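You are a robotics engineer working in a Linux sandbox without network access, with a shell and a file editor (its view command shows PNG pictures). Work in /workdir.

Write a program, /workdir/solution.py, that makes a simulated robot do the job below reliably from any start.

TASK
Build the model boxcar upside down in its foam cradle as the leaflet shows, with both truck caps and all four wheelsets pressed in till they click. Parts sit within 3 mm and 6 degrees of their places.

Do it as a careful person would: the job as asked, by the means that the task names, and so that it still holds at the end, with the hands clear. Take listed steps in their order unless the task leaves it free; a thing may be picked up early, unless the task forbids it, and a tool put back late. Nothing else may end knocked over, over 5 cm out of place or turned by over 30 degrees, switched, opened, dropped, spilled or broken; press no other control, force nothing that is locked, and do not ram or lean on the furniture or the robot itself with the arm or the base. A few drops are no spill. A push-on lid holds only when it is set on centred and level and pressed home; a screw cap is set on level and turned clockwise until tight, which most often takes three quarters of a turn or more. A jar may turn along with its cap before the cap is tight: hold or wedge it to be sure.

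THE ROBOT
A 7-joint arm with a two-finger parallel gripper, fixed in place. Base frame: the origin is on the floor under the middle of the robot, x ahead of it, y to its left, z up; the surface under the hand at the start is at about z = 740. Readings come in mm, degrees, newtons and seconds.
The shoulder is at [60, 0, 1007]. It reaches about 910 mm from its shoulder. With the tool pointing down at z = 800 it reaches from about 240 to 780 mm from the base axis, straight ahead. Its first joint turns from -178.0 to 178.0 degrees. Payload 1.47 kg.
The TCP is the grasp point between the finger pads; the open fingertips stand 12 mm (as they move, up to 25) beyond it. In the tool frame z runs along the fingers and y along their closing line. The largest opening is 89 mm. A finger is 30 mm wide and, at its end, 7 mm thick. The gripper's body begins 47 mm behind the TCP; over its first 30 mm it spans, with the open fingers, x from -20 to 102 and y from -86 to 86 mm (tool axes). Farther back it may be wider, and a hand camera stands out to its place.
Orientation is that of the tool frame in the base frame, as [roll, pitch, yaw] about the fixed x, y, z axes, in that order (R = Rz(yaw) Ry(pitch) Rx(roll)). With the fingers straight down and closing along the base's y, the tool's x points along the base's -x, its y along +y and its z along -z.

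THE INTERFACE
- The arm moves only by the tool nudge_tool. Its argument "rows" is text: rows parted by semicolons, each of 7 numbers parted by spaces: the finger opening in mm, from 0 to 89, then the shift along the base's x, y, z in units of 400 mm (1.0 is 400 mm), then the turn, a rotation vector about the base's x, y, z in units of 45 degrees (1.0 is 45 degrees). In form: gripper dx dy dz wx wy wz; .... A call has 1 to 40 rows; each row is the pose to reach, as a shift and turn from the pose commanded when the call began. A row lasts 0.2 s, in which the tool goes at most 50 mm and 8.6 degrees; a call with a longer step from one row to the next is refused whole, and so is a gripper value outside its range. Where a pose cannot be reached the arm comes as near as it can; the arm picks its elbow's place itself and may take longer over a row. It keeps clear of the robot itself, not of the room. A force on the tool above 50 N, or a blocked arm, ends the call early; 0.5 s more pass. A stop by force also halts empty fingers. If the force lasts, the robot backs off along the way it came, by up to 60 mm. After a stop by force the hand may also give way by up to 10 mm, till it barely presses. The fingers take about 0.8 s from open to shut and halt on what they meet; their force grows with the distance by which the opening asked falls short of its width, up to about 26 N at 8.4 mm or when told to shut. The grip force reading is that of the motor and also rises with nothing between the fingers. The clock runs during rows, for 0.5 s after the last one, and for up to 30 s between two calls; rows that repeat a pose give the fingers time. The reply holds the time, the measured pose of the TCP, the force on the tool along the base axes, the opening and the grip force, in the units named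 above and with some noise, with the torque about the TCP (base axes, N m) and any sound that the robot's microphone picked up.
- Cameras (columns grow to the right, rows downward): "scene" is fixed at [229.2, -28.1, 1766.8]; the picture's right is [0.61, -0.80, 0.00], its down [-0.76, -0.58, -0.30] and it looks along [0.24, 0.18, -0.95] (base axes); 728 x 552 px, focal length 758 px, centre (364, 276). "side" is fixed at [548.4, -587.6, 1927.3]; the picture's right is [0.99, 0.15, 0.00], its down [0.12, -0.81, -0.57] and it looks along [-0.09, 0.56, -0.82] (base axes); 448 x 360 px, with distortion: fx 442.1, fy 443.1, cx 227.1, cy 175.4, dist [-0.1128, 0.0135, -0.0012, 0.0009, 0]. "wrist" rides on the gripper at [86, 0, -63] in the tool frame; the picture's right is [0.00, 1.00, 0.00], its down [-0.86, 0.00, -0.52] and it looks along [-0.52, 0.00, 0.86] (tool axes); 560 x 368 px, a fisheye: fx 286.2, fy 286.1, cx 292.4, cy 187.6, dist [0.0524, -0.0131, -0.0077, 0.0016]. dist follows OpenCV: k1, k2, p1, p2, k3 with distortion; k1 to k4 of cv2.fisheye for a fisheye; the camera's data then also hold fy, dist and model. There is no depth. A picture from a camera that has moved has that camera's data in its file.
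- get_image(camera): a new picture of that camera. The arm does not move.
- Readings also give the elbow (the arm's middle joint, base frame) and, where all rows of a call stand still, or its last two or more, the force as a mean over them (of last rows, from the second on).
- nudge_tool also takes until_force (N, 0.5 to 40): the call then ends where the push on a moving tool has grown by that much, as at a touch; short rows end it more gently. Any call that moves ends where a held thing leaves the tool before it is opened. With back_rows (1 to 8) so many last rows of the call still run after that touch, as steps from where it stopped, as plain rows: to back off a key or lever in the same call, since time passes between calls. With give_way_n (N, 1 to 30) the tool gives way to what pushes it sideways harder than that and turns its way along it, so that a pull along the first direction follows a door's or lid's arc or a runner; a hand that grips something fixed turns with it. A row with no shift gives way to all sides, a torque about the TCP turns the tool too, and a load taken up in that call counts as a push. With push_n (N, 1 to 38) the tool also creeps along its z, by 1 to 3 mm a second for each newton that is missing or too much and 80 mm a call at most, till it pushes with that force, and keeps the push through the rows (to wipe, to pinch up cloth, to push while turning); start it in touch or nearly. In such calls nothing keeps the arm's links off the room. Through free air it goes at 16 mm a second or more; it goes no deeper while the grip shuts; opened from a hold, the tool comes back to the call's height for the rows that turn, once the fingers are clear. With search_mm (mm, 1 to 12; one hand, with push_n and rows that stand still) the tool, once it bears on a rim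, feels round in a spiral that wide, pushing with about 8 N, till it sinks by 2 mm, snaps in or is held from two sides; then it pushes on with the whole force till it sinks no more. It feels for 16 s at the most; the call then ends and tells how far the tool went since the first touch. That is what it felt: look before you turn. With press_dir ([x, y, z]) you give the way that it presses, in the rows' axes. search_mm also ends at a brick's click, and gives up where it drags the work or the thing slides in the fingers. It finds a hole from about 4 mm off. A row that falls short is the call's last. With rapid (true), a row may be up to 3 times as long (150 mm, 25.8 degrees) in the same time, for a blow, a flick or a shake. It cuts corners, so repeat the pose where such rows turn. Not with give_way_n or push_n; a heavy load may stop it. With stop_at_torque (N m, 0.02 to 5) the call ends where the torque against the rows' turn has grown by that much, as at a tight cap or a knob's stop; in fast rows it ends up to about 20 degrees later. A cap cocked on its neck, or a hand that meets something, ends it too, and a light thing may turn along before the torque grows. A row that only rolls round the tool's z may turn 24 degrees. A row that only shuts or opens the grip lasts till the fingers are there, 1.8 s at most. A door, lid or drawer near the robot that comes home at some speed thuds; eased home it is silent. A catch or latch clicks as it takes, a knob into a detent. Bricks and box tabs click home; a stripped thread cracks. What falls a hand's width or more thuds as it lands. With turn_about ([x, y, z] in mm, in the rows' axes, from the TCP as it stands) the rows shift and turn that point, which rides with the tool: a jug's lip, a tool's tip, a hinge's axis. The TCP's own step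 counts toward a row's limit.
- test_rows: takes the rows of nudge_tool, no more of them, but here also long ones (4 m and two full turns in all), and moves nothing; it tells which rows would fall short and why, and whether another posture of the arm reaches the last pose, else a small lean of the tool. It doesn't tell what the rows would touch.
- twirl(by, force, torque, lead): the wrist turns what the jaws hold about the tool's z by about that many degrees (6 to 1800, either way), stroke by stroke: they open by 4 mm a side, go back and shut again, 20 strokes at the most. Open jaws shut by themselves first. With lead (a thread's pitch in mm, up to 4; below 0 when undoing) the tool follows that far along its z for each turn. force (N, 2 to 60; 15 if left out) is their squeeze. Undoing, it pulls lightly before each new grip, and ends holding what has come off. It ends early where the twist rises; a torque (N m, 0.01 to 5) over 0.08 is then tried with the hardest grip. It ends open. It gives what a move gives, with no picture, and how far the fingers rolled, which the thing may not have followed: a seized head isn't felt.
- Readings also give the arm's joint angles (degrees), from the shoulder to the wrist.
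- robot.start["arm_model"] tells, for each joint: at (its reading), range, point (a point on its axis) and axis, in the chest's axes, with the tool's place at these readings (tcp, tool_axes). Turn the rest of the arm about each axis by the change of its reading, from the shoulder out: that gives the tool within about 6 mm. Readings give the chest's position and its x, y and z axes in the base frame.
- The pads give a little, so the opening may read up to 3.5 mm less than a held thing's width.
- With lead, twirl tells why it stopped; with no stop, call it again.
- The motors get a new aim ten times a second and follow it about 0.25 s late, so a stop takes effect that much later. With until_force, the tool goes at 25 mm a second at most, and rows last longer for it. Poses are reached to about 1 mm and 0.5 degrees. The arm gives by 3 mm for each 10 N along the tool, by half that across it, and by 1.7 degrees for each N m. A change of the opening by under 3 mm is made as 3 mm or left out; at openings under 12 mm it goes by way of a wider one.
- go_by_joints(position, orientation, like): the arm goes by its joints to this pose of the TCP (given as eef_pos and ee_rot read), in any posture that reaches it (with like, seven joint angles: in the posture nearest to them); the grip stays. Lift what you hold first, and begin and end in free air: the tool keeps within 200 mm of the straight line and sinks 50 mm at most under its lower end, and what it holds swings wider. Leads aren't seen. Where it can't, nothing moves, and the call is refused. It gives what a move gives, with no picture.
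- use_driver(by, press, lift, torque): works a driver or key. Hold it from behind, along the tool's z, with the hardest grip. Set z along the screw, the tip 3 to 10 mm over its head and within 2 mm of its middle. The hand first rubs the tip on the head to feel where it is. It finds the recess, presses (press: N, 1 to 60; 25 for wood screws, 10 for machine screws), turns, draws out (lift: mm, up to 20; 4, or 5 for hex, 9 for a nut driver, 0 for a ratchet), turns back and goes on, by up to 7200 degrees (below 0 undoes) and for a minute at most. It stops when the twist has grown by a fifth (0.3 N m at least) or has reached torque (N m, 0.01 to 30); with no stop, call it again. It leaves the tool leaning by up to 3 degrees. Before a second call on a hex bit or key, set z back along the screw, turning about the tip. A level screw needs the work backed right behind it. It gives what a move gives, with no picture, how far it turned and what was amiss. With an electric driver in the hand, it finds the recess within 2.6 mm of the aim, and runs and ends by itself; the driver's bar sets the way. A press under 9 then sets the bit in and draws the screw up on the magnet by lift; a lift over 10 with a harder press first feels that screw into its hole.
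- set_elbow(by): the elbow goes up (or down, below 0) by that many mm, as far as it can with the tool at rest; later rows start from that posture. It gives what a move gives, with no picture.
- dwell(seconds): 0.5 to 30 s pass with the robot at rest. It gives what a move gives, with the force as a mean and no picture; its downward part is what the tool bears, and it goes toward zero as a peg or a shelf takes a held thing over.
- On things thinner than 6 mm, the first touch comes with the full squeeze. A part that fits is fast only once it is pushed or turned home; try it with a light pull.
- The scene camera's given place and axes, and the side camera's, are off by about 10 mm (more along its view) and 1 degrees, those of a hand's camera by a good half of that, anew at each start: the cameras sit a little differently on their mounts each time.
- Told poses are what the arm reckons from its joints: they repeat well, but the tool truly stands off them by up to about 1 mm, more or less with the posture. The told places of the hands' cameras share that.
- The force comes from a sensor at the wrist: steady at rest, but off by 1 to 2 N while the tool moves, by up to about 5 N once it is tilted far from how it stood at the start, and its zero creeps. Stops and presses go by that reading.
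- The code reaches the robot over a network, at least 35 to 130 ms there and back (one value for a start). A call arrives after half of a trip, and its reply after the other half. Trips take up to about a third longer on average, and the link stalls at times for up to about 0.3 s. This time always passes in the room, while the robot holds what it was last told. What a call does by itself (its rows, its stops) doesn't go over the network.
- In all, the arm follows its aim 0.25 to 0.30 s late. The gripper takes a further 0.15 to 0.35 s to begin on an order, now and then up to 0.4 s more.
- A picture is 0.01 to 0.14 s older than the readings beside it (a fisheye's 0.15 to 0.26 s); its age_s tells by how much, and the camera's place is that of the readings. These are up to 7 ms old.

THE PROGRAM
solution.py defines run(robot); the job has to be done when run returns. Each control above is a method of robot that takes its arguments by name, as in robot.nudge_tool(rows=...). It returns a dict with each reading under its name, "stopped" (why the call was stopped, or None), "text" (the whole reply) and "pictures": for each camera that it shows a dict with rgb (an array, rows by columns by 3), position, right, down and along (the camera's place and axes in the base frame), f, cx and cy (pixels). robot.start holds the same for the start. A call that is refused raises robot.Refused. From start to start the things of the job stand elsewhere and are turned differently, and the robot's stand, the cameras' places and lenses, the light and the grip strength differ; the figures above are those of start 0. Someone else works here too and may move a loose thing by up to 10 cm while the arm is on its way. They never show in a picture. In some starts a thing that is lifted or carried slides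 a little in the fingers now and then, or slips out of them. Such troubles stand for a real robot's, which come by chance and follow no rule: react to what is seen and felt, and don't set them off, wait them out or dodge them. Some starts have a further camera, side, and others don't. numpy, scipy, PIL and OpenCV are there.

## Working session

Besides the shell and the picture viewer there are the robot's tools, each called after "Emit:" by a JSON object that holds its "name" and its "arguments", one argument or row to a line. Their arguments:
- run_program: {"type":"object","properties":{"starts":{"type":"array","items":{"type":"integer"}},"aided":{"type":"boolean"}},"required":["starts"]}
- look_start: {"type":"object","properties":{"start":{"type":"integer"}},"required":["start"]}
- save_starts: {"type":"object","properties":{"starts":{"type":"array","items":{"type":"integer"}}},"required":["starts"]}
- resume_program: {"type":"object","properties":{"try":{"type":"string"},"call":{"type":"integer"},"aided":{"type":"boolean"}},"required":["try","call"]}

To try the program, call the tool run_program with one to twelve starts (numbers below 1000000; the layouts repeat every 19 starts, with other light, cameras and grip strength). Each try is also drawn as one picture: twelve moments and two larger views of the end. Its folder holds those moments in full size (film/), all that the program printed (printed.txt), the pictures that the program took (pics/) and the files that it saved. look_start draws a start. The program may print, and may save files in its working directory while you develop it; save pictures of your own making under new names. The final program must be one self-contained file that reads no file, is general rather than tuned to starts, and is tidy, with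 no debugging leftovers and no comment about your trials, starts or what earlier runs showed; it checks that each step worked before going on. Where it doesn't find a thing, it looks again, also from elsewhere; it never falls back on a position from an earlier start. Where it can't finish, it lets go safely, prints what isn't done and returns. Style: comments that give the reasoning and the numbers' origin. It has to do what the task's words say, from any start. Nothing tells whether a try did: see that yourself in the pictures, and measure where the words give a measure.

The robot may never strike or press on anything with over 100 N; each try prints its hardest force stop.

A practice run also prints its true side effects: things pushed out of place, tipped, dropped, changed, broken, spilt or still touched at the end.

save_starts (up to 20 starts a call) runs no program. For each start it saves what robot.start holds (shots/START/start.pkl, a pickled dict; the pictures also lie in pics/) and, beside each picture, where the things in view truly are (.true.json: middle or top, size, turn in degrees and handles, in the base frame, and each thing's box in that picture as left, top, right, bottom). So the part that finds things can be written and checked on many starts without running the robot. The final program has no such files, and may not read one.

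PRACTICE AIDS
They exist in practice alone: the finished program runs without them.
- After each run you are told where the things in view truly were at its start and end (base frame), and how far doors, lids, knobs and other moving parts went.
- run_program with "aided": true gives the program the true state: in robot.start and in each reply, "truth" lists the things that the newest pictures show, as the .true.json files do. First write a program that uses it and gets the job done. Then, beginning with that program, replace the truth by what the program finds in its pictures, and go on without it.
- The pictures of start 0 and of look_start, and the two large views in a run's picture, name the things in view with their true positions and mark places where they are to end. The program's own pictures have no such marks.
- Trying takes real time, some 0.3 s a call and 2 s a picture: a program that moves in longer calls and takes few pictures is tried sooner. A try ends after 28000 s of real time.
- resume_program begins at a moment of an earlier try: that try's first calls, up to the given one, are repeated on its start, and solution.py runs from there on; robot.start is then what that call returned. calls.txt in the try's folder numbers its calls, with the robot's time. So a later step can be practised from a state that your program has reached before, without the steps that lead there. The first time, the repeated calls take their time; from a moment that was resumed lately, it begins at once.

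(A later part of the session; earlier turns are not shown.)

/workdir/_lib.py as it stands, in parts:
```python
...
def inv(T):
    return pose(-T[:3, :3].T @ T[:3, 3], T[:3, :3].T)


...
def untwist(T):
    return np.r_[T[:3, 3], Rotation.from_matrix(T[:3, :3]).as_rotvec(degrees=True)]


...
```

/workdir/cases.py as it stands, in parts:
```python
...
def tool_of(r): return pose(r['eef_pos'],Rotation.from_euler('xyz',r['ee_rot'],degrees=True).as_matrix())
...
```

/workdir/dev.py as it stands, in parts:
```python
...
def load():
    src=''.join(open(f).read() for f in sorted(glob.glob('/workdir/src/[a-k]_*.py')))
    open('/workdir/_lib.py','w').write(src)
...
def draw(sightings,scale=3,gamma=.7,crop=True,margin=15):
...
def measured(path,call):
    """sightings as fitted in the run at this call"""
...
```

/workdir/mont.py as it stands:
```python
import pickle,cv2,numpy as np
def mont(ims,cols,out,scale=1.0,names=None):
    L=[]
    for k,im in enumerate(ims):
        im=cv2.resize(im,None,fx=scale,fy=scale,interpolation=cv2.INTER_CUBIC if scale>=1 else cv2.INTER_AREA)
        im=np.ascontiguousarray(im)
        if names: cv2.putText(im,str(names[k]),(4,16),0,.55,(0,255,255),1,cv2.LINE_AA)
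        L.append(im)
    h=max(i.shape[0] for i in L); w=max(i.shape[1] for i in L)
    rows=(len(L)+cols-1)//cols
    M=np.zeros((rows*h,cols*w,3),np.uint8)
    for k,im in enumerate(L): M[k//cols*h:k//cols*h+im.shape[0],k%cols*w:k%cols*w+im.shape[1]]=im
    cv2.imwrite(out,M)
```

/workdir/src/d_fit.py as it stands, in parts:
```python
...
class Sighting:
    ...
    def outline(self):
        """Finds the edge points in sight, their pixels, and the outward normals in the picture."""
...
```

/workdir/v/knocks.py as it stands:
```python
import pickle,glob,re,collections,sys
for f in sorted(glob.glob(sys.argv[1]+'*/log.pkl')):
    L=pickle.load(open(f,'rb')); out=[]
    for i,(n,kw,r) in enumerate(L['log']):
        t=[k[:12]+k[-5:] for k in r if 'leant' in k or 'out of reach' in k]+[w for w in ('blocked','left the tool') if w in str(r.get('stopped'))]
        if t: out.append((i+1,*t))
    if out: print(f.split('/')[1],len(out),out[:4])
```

```bash
cd /workdir; python v/knocks.py runs/020 | sed "s/, ([0-9]*, 'out of reachm can')//g" | grep -v "^[0-9a-z_]* [0-9]* \[([0-9]*, 'out of reachm can')\]" | cut -c1-200; for s in 53 66; do echo == $s; n=$(grep -n "press wheelset" runs/020_start$s/dev.txt | sed -n 2p | cut -d: -f1); tail -n +$n runs/020_start$s/dev.txt | head -22 | sed 's/slack \[[^]]*\]//; s/  */ /g' | cut -c1-150; done
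```

```text
020_start40 10 [(8, 'out of reachm can'), (69, 'left the tool')]
020_start70 3 [(115, 'out of reachm can'), (132, 'left the tool')]
== 53
393 press wheelset at the left end 0.1 15.5 ['snap'] -1.6
398 approach wheelset w37.4 turn 180 tilt 0 slide 0 skew 0 moved [ 1.32 -1.23 0.92 -0.88 -0.03 -0.22] agree 0.74 True
401 down False -0.57
402 shut 38.4 37.4
408 measure body 0.90 truck [(-0.6, 0.55)] hand [ 1.18 0.21 0.01 -0.33 -0. -0.09] 0.77
408 off [-0.83 -1.02 14.47 -0.25 0.03 0.28]
411 measure body 0.89 truck [(-0.6, 0.48)] hand [ 1.41 0.19 -0.22 -0.28 0. 0.07] 0.79
411 off [ 0.47 -0.05 9.11 -0.21 0.07 -0.08]
412 sunk wheelset at the right end 2.91
415 measure body 0.90 truck [(0.1, 0.6)] hand [ 1.41 0.17 -0.27 -0.23 0. 0.18] 0.78
415 off [ 0.63 0.51 12.15 -0.14 0.03 -0.6 ]
418 measure body 0.90 truck [(0.4, 0.59)] hand [ 1.26 0.18 -0.13 -0.26 0. -0.01] 0.76
418 off [ 0.32 0.08 10.12 0.03 -0.06 -0.33]
419 sunk wheelset at the right end 3.12
422 measure body 0.92 truck [(0.2, 0.57)] hand [ 1.09 0.22 0.17 -0.33 -0. -0.13] 0.75
422 off [ 0.66 -0.45 12.73 -0.02 -0.04 -0.23]
425 measure body 0.88 truck [(0.2, 0.47)] hand [ 1.36 0.19 -0.07 -0.27 0. -0.04] 0.78
425 off [ 0.33 0.28 9.15 0.02 -0.09 -0.19]
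426 sunk wheelset at the right end 3.15
429 measure body 0.91 truck [(0.2, 0.44)] hand [ 1.16 0.17 0.05 -0.44 -0. -0.02] 0.77
429 off [-0.02 -0.42 12.33 -0.16 -0.05 -0.12]
432 measure body 0.81 truck [(0.2, 0.47)] hand [ 1.11 0.2 -0.01 -0.29 -0. -0.03] 0.75
== 66
399 press wheelset at the left end 0.3 14.0 ['snap'] -1.6
405 approach wheelset w37.4 turn 180 tilt -24 slide 0 skew -15 moved [4.24 0.57 0.39 0.43 0.03 1.12] agree 0.64 True
408 down False -0.45
409 shut 44.3 37.4
413 set down [273.08 20.19 35.75] True -1.9 44.3
419 search wheelset [270. 31.] 2
422 approach wheelset w37.4 turn 180 tilt 0 slide 0 skew 0 moved [ 1.3 -0.49 1.23 1.52 -0.01 -0.14] agree 0.64 True
425 down False -0.23
426 shut 36.8 37.4
431 measure body 0.79 truck [(0.0, 0.46)] hand [-0.16 0.4 -0.45 -0.36 -0. -0.01] 0.65
431 off [-0.69 -1.27 13.58 -0.25 -0.3 0.28]
434 measure body 0.70 truck [(0.0, 0.48)] hand [ 0.03 0.4 -0.56 -0.21 -0. 0.03] 0.65
434 off [0.16 0.63 9.34 0. 0.14 0.12]
437 measure body 0.73 truck [(0.0, 0.5)] hand [-0.1 0.42 -0.54 -0.22 -0. -0.08] 0.68
437 off [-0.34 -0.25 9.29 0. 0.18 0.14]
438 sunk wheelset at the right end 3.39
441 measure body 0.77 truck [(0.7, 0.5)] hand [-0.04 0.38 -0.56 -0.16 -0. 0.11] 0.66
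441 off [ 0.3 0.38 12.29 0.07 0.22 -0.42]
444 measure body 0.75 truck [(0.6, 0.52)] hand [-0.03 0.38 -0.59 -0.05 -0. -0.14] 0.67
444 off [ 0.89 -0.32 9.78 0.06 -0.32 -0.5 ]
447 measure body 0.66 truck [(0.7, 0.52)] hand [-0.11 0.41 -0.54 -0.42 -0. 0.12] 0.61
447 off [ 0.05 -0.32 9.64 -0.3 -0.31 0.07]
```

```bash
cd /workdir; grep -n "truck frame at the right\|cap at the right" runs/020_start53/dev.txt runs/020_start66/dev.txt | sed 's/slack \[[^]]*\]//; s/  */ /g' | cut -c10-190; cat > v/a.py <<'E'
import sys; sys.path.insert(0,'/workdir')
from dev import *
ims=[]
for run,c in (('020_start53',408),('020_start66',431)):
    L=pickle.load(open(f'runs/{run}/log.pkl','rb'))
    S=measured(L,c); im=draw(S,2,.6,crop=False)[100:620,200:960]; ims.append(im)
cv2.imwrite('v/a.png',np.hstack(ims))
E
python v/a.py
```

```text
start53/dev.txt:87:243 sunk truck frame at the right end 0.35
start53/dev.txt:88:249 check truck frame at the right end body 0.90 truck [] [ 0.59 0.12 1.12 0.1 -0.97 -0.32] 0.83
start53/dev.txt:110:303 sunk truck cap at the right end 0.53
start53/dev.txt:111:309 check truck cap at the right end body 0.92 truck [(-0.2, 0.53)] [ 0.01 0.15 1.54 -0.14 0.31 0. ] 0.91
start53/dev.txt:112:314 press truck cap at the right end 1.9 8.0 ['snap'] 0.4
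start66/dev.txt:80:233 sunk truck frame at the right end 0.14
start66/dev.txt:81:240 check truck frame at the right end body 0.86 truck [] [ 1.16 -0.15 1.66 -0.06 -1.3 -0.24] 0.75
start66/dev.txt:105:309 sunk truck cap at the right end 5.42
start66/dev.txt:112:319 sunk truck cap at the right end 0.05
start66/dev.txt:113:325 check truck cap at the right end body 0.86 truck [(0.0, 0.43)] [ 0.2 -0.06 1.81 0.04 0.34 0. ] 0.93
start66/dev.txt:114:330 press truck cap at the right end 2.2 8.0 ['snap'] 0.7
```

View /workdir/v/a.png

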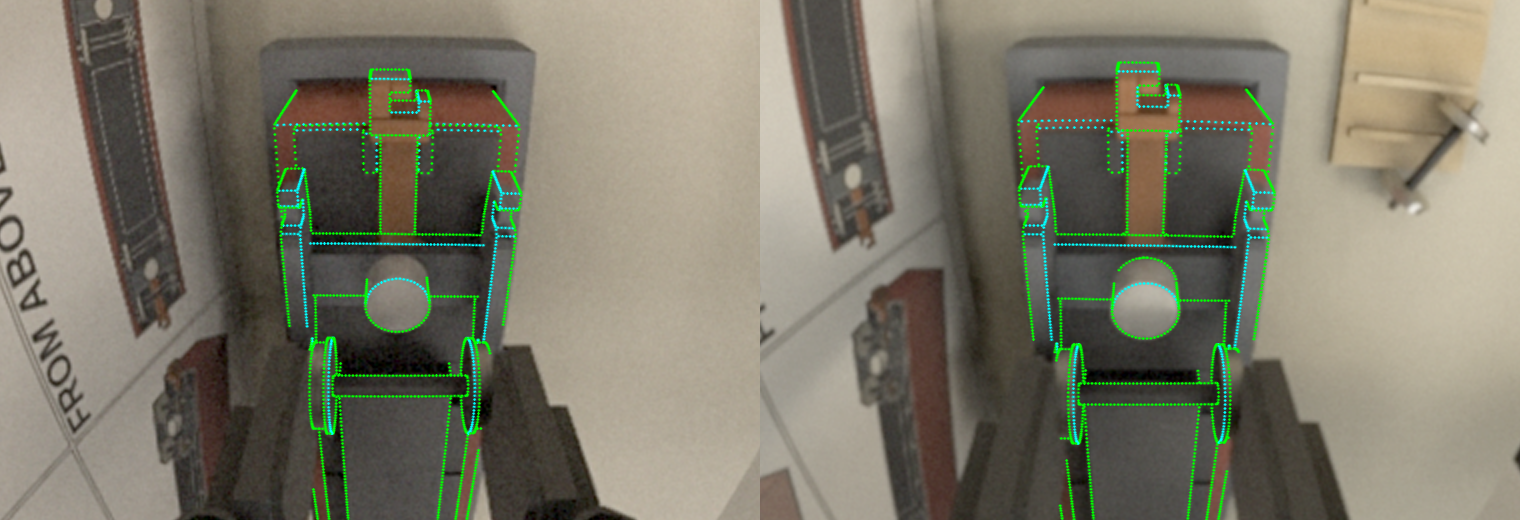

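```bash
cd /workdir; cat > v/a.py <<'E'
import sys; sys.path.insert(0,'/workdir')
from cases import *
ims=[]
for run,c,cs in (('020_start53',411,(412,419,426)),('020_start66',437,(438,))):
    L=pickle.load(open(f'runs/{run}/log.pkl','rb'))
    S=measured(L,c); v=S[0].view; m=S[-1].outline().uv.mean(0)-[0,25]
    a=cv2.resize(bgr(v,.5),None,fx=4,fy=4,interpolation=cv2.INTER_CUBIC); b=draw(S[1:],4,.5,crop=False)
    ims.append(np.hstack([cv2.getRectSubPix(x,(700,560),tuple((m*4).tolist())) for x in (a,b)]))
    for k in cs:
        r=L['log'][k-1][2]; print(r['contact_force'],r['wrist_torque'],r['width'],L['log'][k-3][2].get('contact_force'),r['stopped'][:40],untwist(inv(L['note']['body'])@tool_of(r))[:3])
    for l in open(f'runs/{run}/dev.txt'):
        if 'sunk wheelset' in l:
            k=int(l.split()[0]); r=L['log'][k-1][2]; print(k,l.split()[-1],untwist(inv(L['note']['body'])@tool_of(r))[:3].round(1),end='; ')
    print()
cv2.imwrite('v/a.png',np.vstack(ims))
E
python v/a.py | cut -c1-600
```

```text
[-0.1, -0.3, 1.3] [-0.01, -0.01, 0.01] 38.4 [-0.2, 0.0, -0.2] stopped in row 8: the force on the tool  [63.39  1.48 50.26]
[-0.3, 0.1, 1.0] [-0.01, -0.02, 0.02] 38.4 [0.0, 0.2, 0.0] stopped in row 10: the force on the tool [64.09  1.08 50.46]
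[-0.4, -0.1, 1.1] [0.01, -0.04, 0.01] 38.4 [-0.2, 0.0, -0.1] stopped in row 9: the force on the tool  [64.69  1.58 50.36]
335 -0.17 [-62.2   0.3  47.4]; 377 0.16 [-97.1   1.1  47.4]; 412 2.91 [63.4  1.5 50.3]; 419 3.12 [64.1  1.1 50.5]; 426 3.15 [64.7  1.6 50.4]; 439 3.42 [65.2  1.3 50.4]; 469 3.96 [65.3  0.7 51.1]; 479 3.85 [65.9 -0.3 51.1]; 493 4.03 [68.4 -1.1 51.4]; 500 3.8 [68.1 -1.2 51.2]; 527 3.7 [68.1 -1.4 50.9]; 537 3.85 [68.1 -1.4 50.9]; 544 3.99 [68.  -1.5 50.9]; 551 4.19 [68.2 -1.4 51. ]; 574 3.39 [67.3 -1.  50.8]; 581 3.24 [68.3 -1.  50.8]; 588 3.44 [67.9 -1.3 51.1]; 595 3.64 [68.2 -1.  51.1]; 618 3.3 [68.4 -1.1 50.7]; 628 3.31 [68.9 -0.8 50.6]; 635 3.56 [69.  -1.5 50.7]; 642 3.42 [68.6 -1.4 50.7]; 
[-0.6, 0.6, 0.2] [-0.08, -0.09, 0.0] 36.8 [-0.6, 0.3, -0.9] stopped in row 9: the force on the tool  [62.37  1.35 51.56]
351 0.01 [-60.4   1.   47.4]; 384 0.15 [-96.9   0.2  47.9]; 438 3.39 [62.4  1.3 51.6]; 448 3.54 [63.6  1.1 51.9]; 455 3.74 [64.1  1.5 52. ]; 462 3.44 [64.5  1.5 51.6]; 488 3.24 [64.8  0.9 50.8]; 501 3.36 [64.9  1.2 50.9]; 515 3.37 [65.   1.3 50.9]; 528 3.7 [64.9  0.4 51. ]; 554 3.07 [73.1  1.5 50.7]; 568 3.05 [73.8  1.2 50.7]; 578 2.92 [74.2  1.1 50.7]; 585 3.17 [73.3  1.4 50.8]; 611 3.49 [64.6  1.8 51.2]; 621 3.4 [64.6  1.5 51.5]; 628 3.48 [65.   1.8 51.5]; 635 3.4 [65.4  1.7 51.4]; 660 4.31 [64.9  1.5 51.7]; 667 4.14 [65.2  1.5 51.8]; 674 4.09 [66.   1.7 51.6]; 684 3.56 [64.8  1.5 51.5]; 
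```

View /workdir/v/a.png

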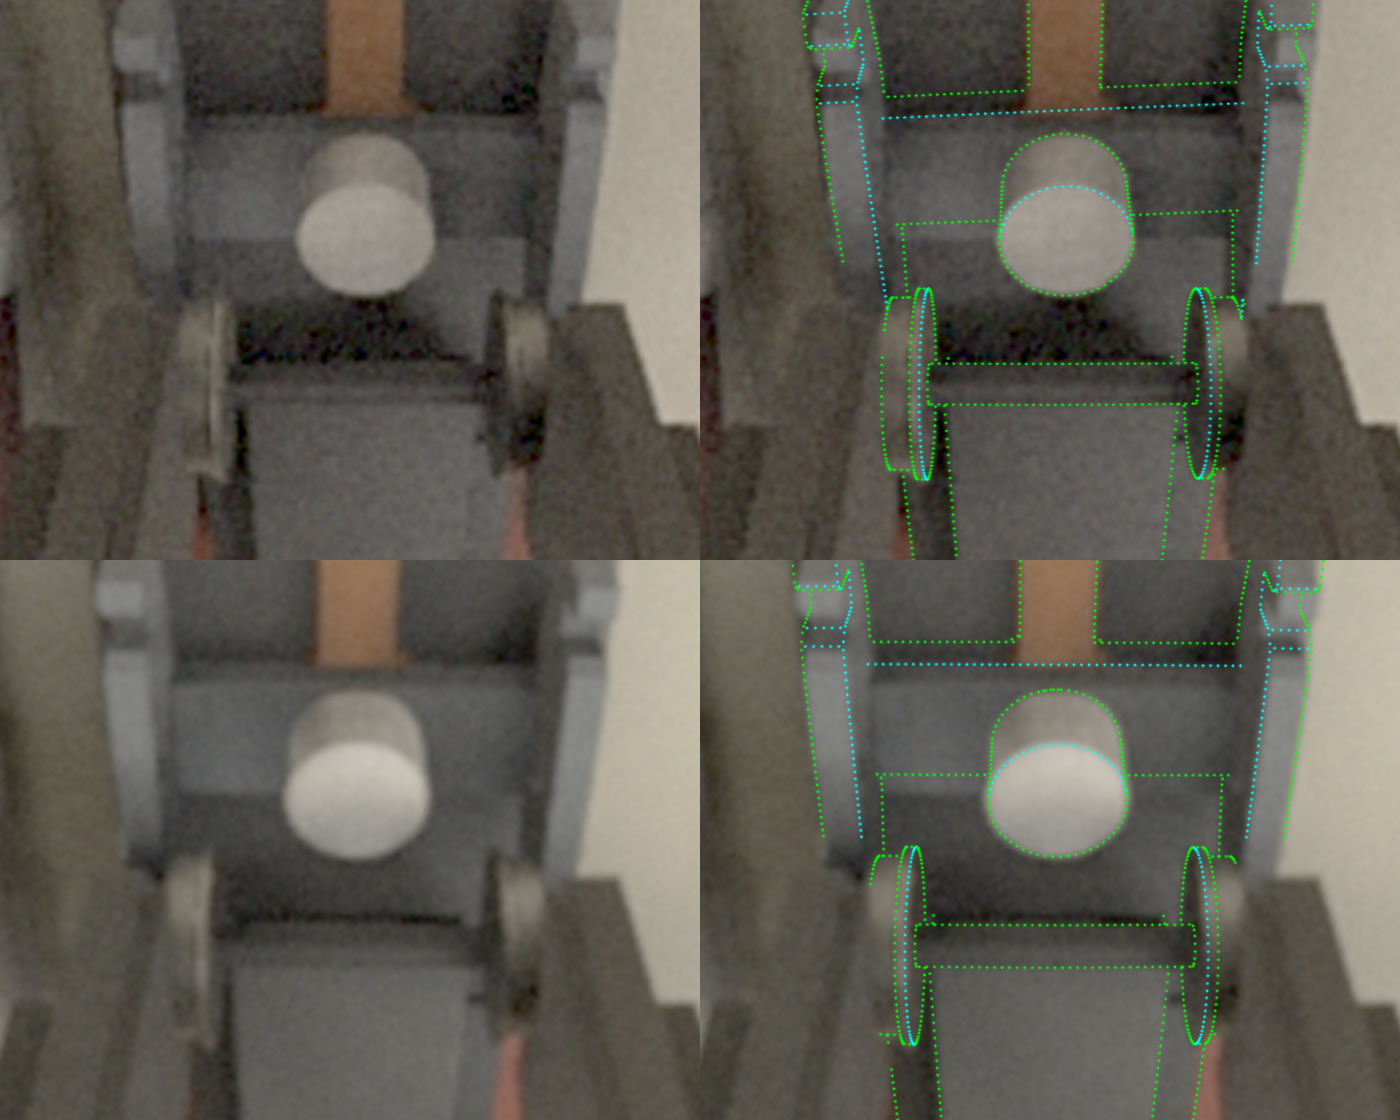

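```bash
cd /workdir && ls && wc -l src/*.py && cat mk.sh
```

```text
__pycache__
_lib.py
cal0.pkl
cases.py
det.pkl
dev.py
g.pkl
lay.py
m1.py
m2.py
m3.py
m4.py
m5.py
m6.py
m7.py
map.py
mk.sh
mont.py
pics
runs
shots
solution.py
src
start0
state.py
t_body.py
t_det.py
t_det2.py
t_det3.py
t_escape.py
t_grasp.py
t_hand.py
t_leaf.py
t_leaf2.py
t_leaf3.py
t_plan.py
t_table.py
truth.py
v
    83 src/a_geom.py
   148 src/b_shape.py
   107 src/c_parts.py
   217 src/d_fit.py
   118 src/e_room.py
   107 src/f_arm.py
   205 src/g_pilot.py
   275 src/h_find.py
   118 src/i_grasp.py
    82 src/j_survey.py
   390 src/k_build.py
    28 src/x1.py
    38 src/x2.py
    41 src/x3.py
    31 src/xbase.py
    28 src/y1.py
    26 src/y2.py
    45 src/y3.py
    20 src/y4.py
    13 src/y5.py
     9 src/y6.py
    10 src/y_state.py
    28 src/z_log.py
  2167 total
#!/bin/bash
# usage: mk.sh main...   builds solution.py from the modules
cd /workdir
cat src/[a-k]_*.py $(for m in "$@"; do echo src/$m.py; done) > solution.py && python -m py_compile solution.py && wc -l solution.py
```

```bash
cd /workdir && cat src/a_geom.py src/b_shape.py src/c_parts.py
```

```text
import copy
import functools
import itertools
import re

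import cv2
import numpy as np
from scipy.spatial.transform import Rotation


# ---------------------------------------------------------------- poses
# A pose is a 4 x 4 matrix, in mm. Angles are in degrees.

UP = np.array([0.0, 0.0, 1.0])


def pose(place=(0, 0, 0), turn=None):
    T = np.eye(4)
    T[:3, 3] = place
    if turn is not None:
        T[:3, :3] = turn
    return T


def spin(axis, degrees):
    return Rotation.from_euler(axis, degrees, degrees=True).as_matrix()


def flat(x=0.0, y=0.0, z=0.0, yaw=0.0):
    return pose((x, y, z), spin("z", yaw))


def inv(T):
    return pose(-T[:3, :3].T @ T[:3, 3], T[:3, :3].T)


def apply(T, points):
    return np.asarray(points, float) @ T[:3, :3].T + T[:3, 3]


def shifted(T, by):
    return pose(T[:3, 3] + by, T[:3, :3])


def twist(six):
    """The pose for a shift and a rotation vector."""
    return pose(six[:3], Rotation.from_rotvec(six[3:], degrees=True).as_matrix())


def untwist(T):
    return np.r_[T[:3, 3], Rotation.from_matrix(T[:3, :3]).as_rotvec(degrees=True)]


def yaw_of(T):
    return np.degrees(np.arctan2(T[1, 0], T[0, 0]))


def lean_of(T):
    """The angle between a pose's z axis and the vertical."""
    return np.degrees(np.arccos(np.clip(T[2, 2], -1, 1)))


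def wrap(angle, period=360.0):
    return (angle + period / 2) % period - period / 2


def norm(v):
    return np.linalg.norm(v, axis=-1)


def unit(v):
    return v / np.maximum(norm(v), 1e-9)[..., None]


def cross(a, b):
    return np.array([a[1] * b[2] - a[2] * b[1], a[2] * b[0] - a[0] * b[2], a[0] * b[1] - a[1] * b[0]])


def downward(heading):
    """The tool's axes with the fingers straight down and the camera towards this heading."""
    return spin("z", heading) @ np.diag([1.0, -1.0, -1.0])


# ---------------------------------------------------------------- shapes

class Solid:
    """Outlines (the first is the outer one, the rest are holes), extruded along an axis.

    An outline is a circle (a, b, radius) or an anticlockwise list of corners, in the two
    other axes. With marked_ends, the ends count as edges also where they meet another solid.
    """

    SKIN = 0.04  # edge points stand off by this much, so that a solid doesn't hide its own edges

    def __init__(self, outlines, axis, lo, hi, marked_ends=False):
        self.outlines, self.lo, self.hi = outlines, min(lo, hi), max(lo, hi)
        self.marked_ends = marked_ends
        self.axes = np.eye(3)[[k for k in range(3) if k != axis] + [axis]]
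        loops = []
        for k, outline in enumerate(outlines):
            if np.ndim(outline) == 1:
                t = np.linspace(0, 2 * np.pi, 24, endpoint=False)
                radius = outline[2] / (np.cos(np.pi / 24) if k else 1)
                outline = np.c_[np.cos(t), np.sin(t)] * radius + outline[:2]
            loops.append(np.array(outline, float))
        self.tails = np.vstack(loops)
        self.sides = np.vstack([np.roll(loop, -1, 0) - loop for loop in loops])
        self.corners = np.array([np.r_[c, h] for c in loops[0] for h in (lo, hi)]) @ self.axes

    def covers(self, q):
        """Which plane points lie within the outlines (even-odd rule)."""
        t = (q[:, 1:] - self.tails[:, 1]) / np.where(self.sides[:, 1] == 0, 1e-12, self.sides[:, 1])
        crossed = (t >= 0) & (t < 1) & (q[:, :1] < self.tails[:, 0] + t * self.sides[:, 0])
        return crossed.sum(1) % 2 == 1

    def contains(self, points):
        q = points @ self.axes.T
        return (q[:, 2] > self.lo) & (q[:, 2] < self.hi) & self.covers(q[:, :2] + 1e-7)

    def hides(self, points, eye):
        """For which points the line of sight from the eye passes through this solid."""
        p = points @ self.axes.T
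        d = self.axes @ eye - p
        d[d == 0] = 1e-9
        t0 = (np.r_[self.tails.min(0), self.lo] - p) / d
        t1 = (np.r_[self.tails.max(0), self.hi] - p) / d
        enter = np.maximum(np.minimum(t0, t1).max(1), 0)
        leave = np.minimum(np.maximum(t0, t1).min(1), 1)
        hit = leave > enter
        if hit.any():
            q = (p + d * enter[:, None])[hit, :2] + 1e-7
            run = (d * (leave - enter)[:, None])[hit, :2]
            gap = self.tails - q[:, None]
            det = run[:, :1] * self.sides[:, 1] - run[:, 1:] * self.sides[:, 0]
            det[det == 0] = 1e-12
            s = (gap[..., 0] * self.sides[:, 1] - gap[..., 1] * self.sides[:, 0]) / det
            t = (gap[..., 0] * run[:, 1:] - gap[..., 1] * run[:, :1]) / det
            cuts = ((s > 0) & (s < 1) & (t >= 0) & (t <= 1)).any(1)
            hit[hit] = cuts | self.covers(q + run / 2)
        return hit

    def heights(self, spacing):
        n = max(1, int((self.hi - self.lo) / spacing + 0.37))
        return self.lo + (self.hi - self.lo) * (np.arange(n) + 0.5) / n

    def edges(self, spacing):
        """Rows of (point, direction, normal of one face, normal of the other) along the edges."""
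        rows = []
        for k, outline in enumerate(self.outlines):
            sign = -1 if k else 1
            if np.ndim(outline) == 1:
                n = max(16, int(2 * np.pi * outline[2] / spacing))
                t = (np.arange(n) + 0.5) * 2 * np.pi / n
                rim = [(outline[:2] + outline[2] * o, sign * o) for o in np.c_[np.cos(t), np.sin(t)]]
            else:
                corners = np.array(outline, float)
                sides = np.roll(corners, -1, 0) - corners
                outs = sign * unit(sides[:, ::-1] * [1, -1])
                rim = []
                for corner, side, out, before in zip(corners, sides, outs, np.roll(outs, 1, 0)):
                    n = int(norm(side) / spacing + 0.37)
                    rim += [(corner + side * (i + 0.5) / n, out) for i in range(n)]
                    if before @ side < -0.3 * norm(side):
                        rows += [(np.r_[corner, h], UP, np.r_[before, 0], np.r_[out, 0])
                                 for h in self.heights(spacing)]
            for (q, out), (h, way) in itertools.product(rim, ((self.lo, -1), (self.hi, 1))):
                if self.marked_ends:
                    h -= way * 3 * self.SKIN
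                rows.append((np.r_[q, h], np.r_[-out[1], out[0], 0], np.r_[out, 0], way * UP))
        return np.array(rows) @ self.axes

    def flanks(self, eye, spacing):
        """Rows as from edges, along the two lines where a round solid turns away from the eye."""
        outline = self.outlines[0]
        if np.ndim(outline) != 1:
            return np.zeros((0, 4, 3))
        to_eye = (self.axes @ eye)[:2] - outline[:2]
        if norm(to_eye) < 1.5 * outline[2]:
            return np.zeros((0, 4, 3))
        rows = []
        for way in (-1, 1):
            t = np.arctan2(to_eye[1], to_eye[0]) + way * np.arccos(outline[2] / norm(to_eye))
            out, round_ = np.array([np.cos(t), np.sin(t), 0]), np.array([-np.sin(t), np.cos(t), 0])
            rows += [(np.r_[outline[:2], h] + outline[2] * out, UP, out + 0.1 * round_, out - 0.1 * round_)
                     for h in self.heights(spacing)]
        return np.array(rows) @ self.axes


def box(x0, x1, y0, y1, z0, z1):
    (x0, x1), (y0, y1) = sorted((x0, x1)), sorted((y0, y1))
    return Solid([[(x0, y0), (x1, y0), (x1, y1), (x0, y1)]], 2, z0, z1)


def oblong(x, y):
    return [(-x, -y), (x, -y), (x, y), (-x, y)]


class Shape:
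    """A rigid thing made of solids. The blanks only hide things: they have no edges to be matched."""

    def __init__(self, solids, spacing=1.2, blanks=()):
        self.solids, self.spacing, self.blanks = solids, spacing, list(blanks)
        self.corners = np.vstack([s.corners for s in solids + self.blanks])
        kept = [np.zeros((0, 4, 3))]
        for solid in solids:
            rows = solid.edges(spacing)
            seam = np.zeros(len(rows), bool)
            for other, (a, b) in itertools.product(solids + self.blanks, ((2, 3), (3, 2))):
                if other is not solid:
                    seam |= other.contains(rows[:, 0] + Solid.SKIN * (2 * rows[:, a] - rows[:, b]))
            kept.append(rows[~seam])
        self.rows = np.vstack(kept)

    def hides(self, points, eye):
        hidden = np.zeros(len(points), bool)
        for solid in self.solids + self.blanks:
            hidden |= solid.hides(points, eye)
        return hidden

    def all_edges(self, eye):
        return np.vstack([self.rows] + [s.flanks(eye, self.spacing) for s in self.solids])

    def seen_edges(self, eye):
        """The edge rows in sight of the eye, and which of them are outline rather than crease."""
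        rows = self.all_edges(eye)
        facing = np.einsum("nkj,nj->nk", rows[:, 2:], eye - rows[:, 0]) > 0
        seen = facing.any(1)
        seen[seen] = ~self.hides(rows[seen, 0] + Solid.SKIN * (rows[seen, 2] + rows[seen, 3]), eye)
        return rows[seen], ~facing[seen].all(1), np.flatnonzero(seen)


# ---------------------------------------------------------------- the kit
# All sizes are in mm and were measured by fitting these shapes to close-up pictures. A part's
# frame has z up as the part is to be fitted, with the origin on its underside (a wheelset: its axle).

POST, PIN = 80.0, 30.0      # the tall posts and the short pins, from the body's middle
POST_HEIGHT = 19.0
BODY_HEIGHT = 64.0          # the body's upper face over the table
PLATE, RING, BOLSTER = 3.7, 3.3, 5.0  # thicknesses of what is stacked on a post
SLOT, AXLE = 18.0, 11.0     # a seated axle, in its truck's frame
SIDES = (-1, 1)


def mirrored(half):
    return half + [(-a, b) for a, b in half[::-1]]


BODY = Shape([box(-114, 114, -28, 28, -36, 0)]
             + [Solid([(s * POST, 0, 3.5)], 2, 0, POST_HEIGHT - 0.4) for s in SIDES]
             + [Solid([(s * PIN, 0, 2.5)], 2, 0, 5) for s in SIDES],
             spacing=1.5, blanks=[box(-122, 122, -36, 36, -BODY_HEIGHT, -35.99)])

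SIDE_FRAME = mirrored([(12.2, 0), (25, 5), (24.5, 16), (21.2, 16), (20.1, 14.4), (20.1, 9.7),
                       (16.1, 9.7), (16.1, 14.4), (15, 16)])

KNUCKLE = [(34.4, -6), (41.5, -6), (41.5, -3.7), (39.2, -3.7), (39.2, 2.1), (43.3, 2.1), (43.3, -1.9),
           (46, -1.9), (46, 6), (34.4, 6)]


class Grip:
    """A place on a part where the pads can take it: the hand's turns there, and the part's width.

    The fingertips go down to the point's z, or to the floor at the lowest; the faces reach up to top.
    An exact grip allows of no tilt and no shift.
    """

    def __init__(self, point, floor, top, width, turns=(0, 180), exact=False):
        self.point, self.floor, self.top, self.width = np.array(point, float), floor, top, width
        self.turns, self.exact = turns, exact


class Kind:
    """A kind of part: how many there are, its shape, its period of symmetry about z, its grips.

    It is fitted with the first of these grips.
    """

    def __init__(self, name, count, shape, period, grips):
        self.name, self.count, self.shape, self.period, self.grips = name, count, shape, period, grips
        self.low, self.high = shape.corners.min(0), shape.corners.max(0)
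        self.middle = (self.low + self.high) / 2

    def bulk(self):
        return np.prod((self.high - self.low)[:2])


WEIGHT = Kind(
    "steel weight", 1,
    Shape([Solid([oblong(43, 11), (PIN, 0, 3), (-PIN, 0, 3)], 2, 0, 9)]), 180,
    [Grip((x, 0, 2), 0.5, 9, 22) for x in (0, -25, 25)])
UNDERFRAME = Kind(
    "underframe", 1,
    Shape([Solid([oblong(113.7, 23), (POST, 0, 4), (-POST, 0, 4)], 2, 0, PLATE), box(-48.2, 48.2, -15, 15, PLATE, 13)]
          + [box(a * 104.7, a * 113.7, b * 4.6, b * 7.5, PLATE, 7) for a in SIDES for b in SIDES], spacing=1.5), 180,
    [Grip((x, 0, 6), 4.3, 13, 30) for x in (0, -28, 28)])
COUPLER = Kind(
    "coupler", 2,
    Shape([Solid([(0, 0, 8.5), (0, 0, 3.9)], 2, 0, RING), box(7, 34.4, -4, 4, 0, RING),
           Solid([KNUCKLE], 2, 0, 10)], spacing=0.8), 360,
    # The knuckle is three times as tall as the ring. The pads end just short of the underframe's ribs.
    [Grip((50.5, 0, 0.8), 0.5, 10, 12, (180,), exact=True), Grip((38, 0, 1), 0.5, 10, 12),
     Grip((0, 0, 0.5), 0.5, RING, 17), Grip((18.75, 0, 0.5), 0.5, RING, 54.5, (90, 270))])
TRUCK = Kind(
    "truck frame", 2,
    Shape([Solid([oblong(7, 20), (0, 0, 4)], 2, 0, BOLSTER)]
          + [Solid([SIDE_FRAME], 1, s * 20, s * 24) for s in SIDES], spacing=0.8), 180,
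    [Grip((0, 0, 5), 0.5, 16, 48), Grip((0, 0, 0.8), 0.5, BOLSTER, 14, (90, 270))]
    + [Grip((0, s * 22, 7), 6, 16, 4) for s in SIDES])
CAP = Kind(
    "truck cap", 2, Shape([Solid([(0, 0, 7)], 2, 0, 10.7)], spacing=0.8), 0,
    [Grip((0, 0, 3), 0.5, 10.7, 14, range(0, 360, 15))])
WHEELSET = Kind(
    "wheelset", 4,
    Shape([Solid([(0, 0, 2.25)], 1, -14.75, 14.75, marked_ends=True)]
          + [Solid([(0, 0, radius)], 1, s * a, s * b) for s in SIDES
             for radius, a, b in ((10.5, 14.75, 15.75), (9.5, 15.75, 18.7), (1.4, 18.7, 25))], spacing=0.8), 180,
    [Grip((0, 0, 3.3), 3.3, 9.5, 37.4)] + [Grip((0, s * 8, -7), -10, 1, 21, (90, 270)) for s in SIDES])
HOLDER = Kind("wheelset holder", 1, Shape([box(-88, 88, -26, 26, 0, 7)], spacing=2), 180, [])
KINDS = (UNDERFRAME, TRUCK, WEIGHT, COUPLER, WHEELSET, CAP, HOLDER)


def tip_length(opening):
    """How far the fingertips stand beyond the TCP: they swing on 55 mm links (checked by touch)."""
    return np.sqrt(55.0**2 - (opening / 2 - 9.0) ** 2) - 29.8


# A finger's outline from its tip up: (from, to, thickness behind the pad's face).
FINGER = ((0, 18, 7), (18, 38, 14), (38, 54, 22), (52, 80, 42))


@functools.lru_cache(None)
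def finger_screen(opening):
    """What the fingers hide from the hand's camera, a millimetre too large all round."""
    tip, y = tip_length(opening), opening / 2
    return Shape([], blanks=[box(-16.5, 16.5, s * (y - 0.5), s * (y + thick + 1), tip - top, tip - foot + 1)
                             for s in SIDES for foot, top, thick in FINGER])
```

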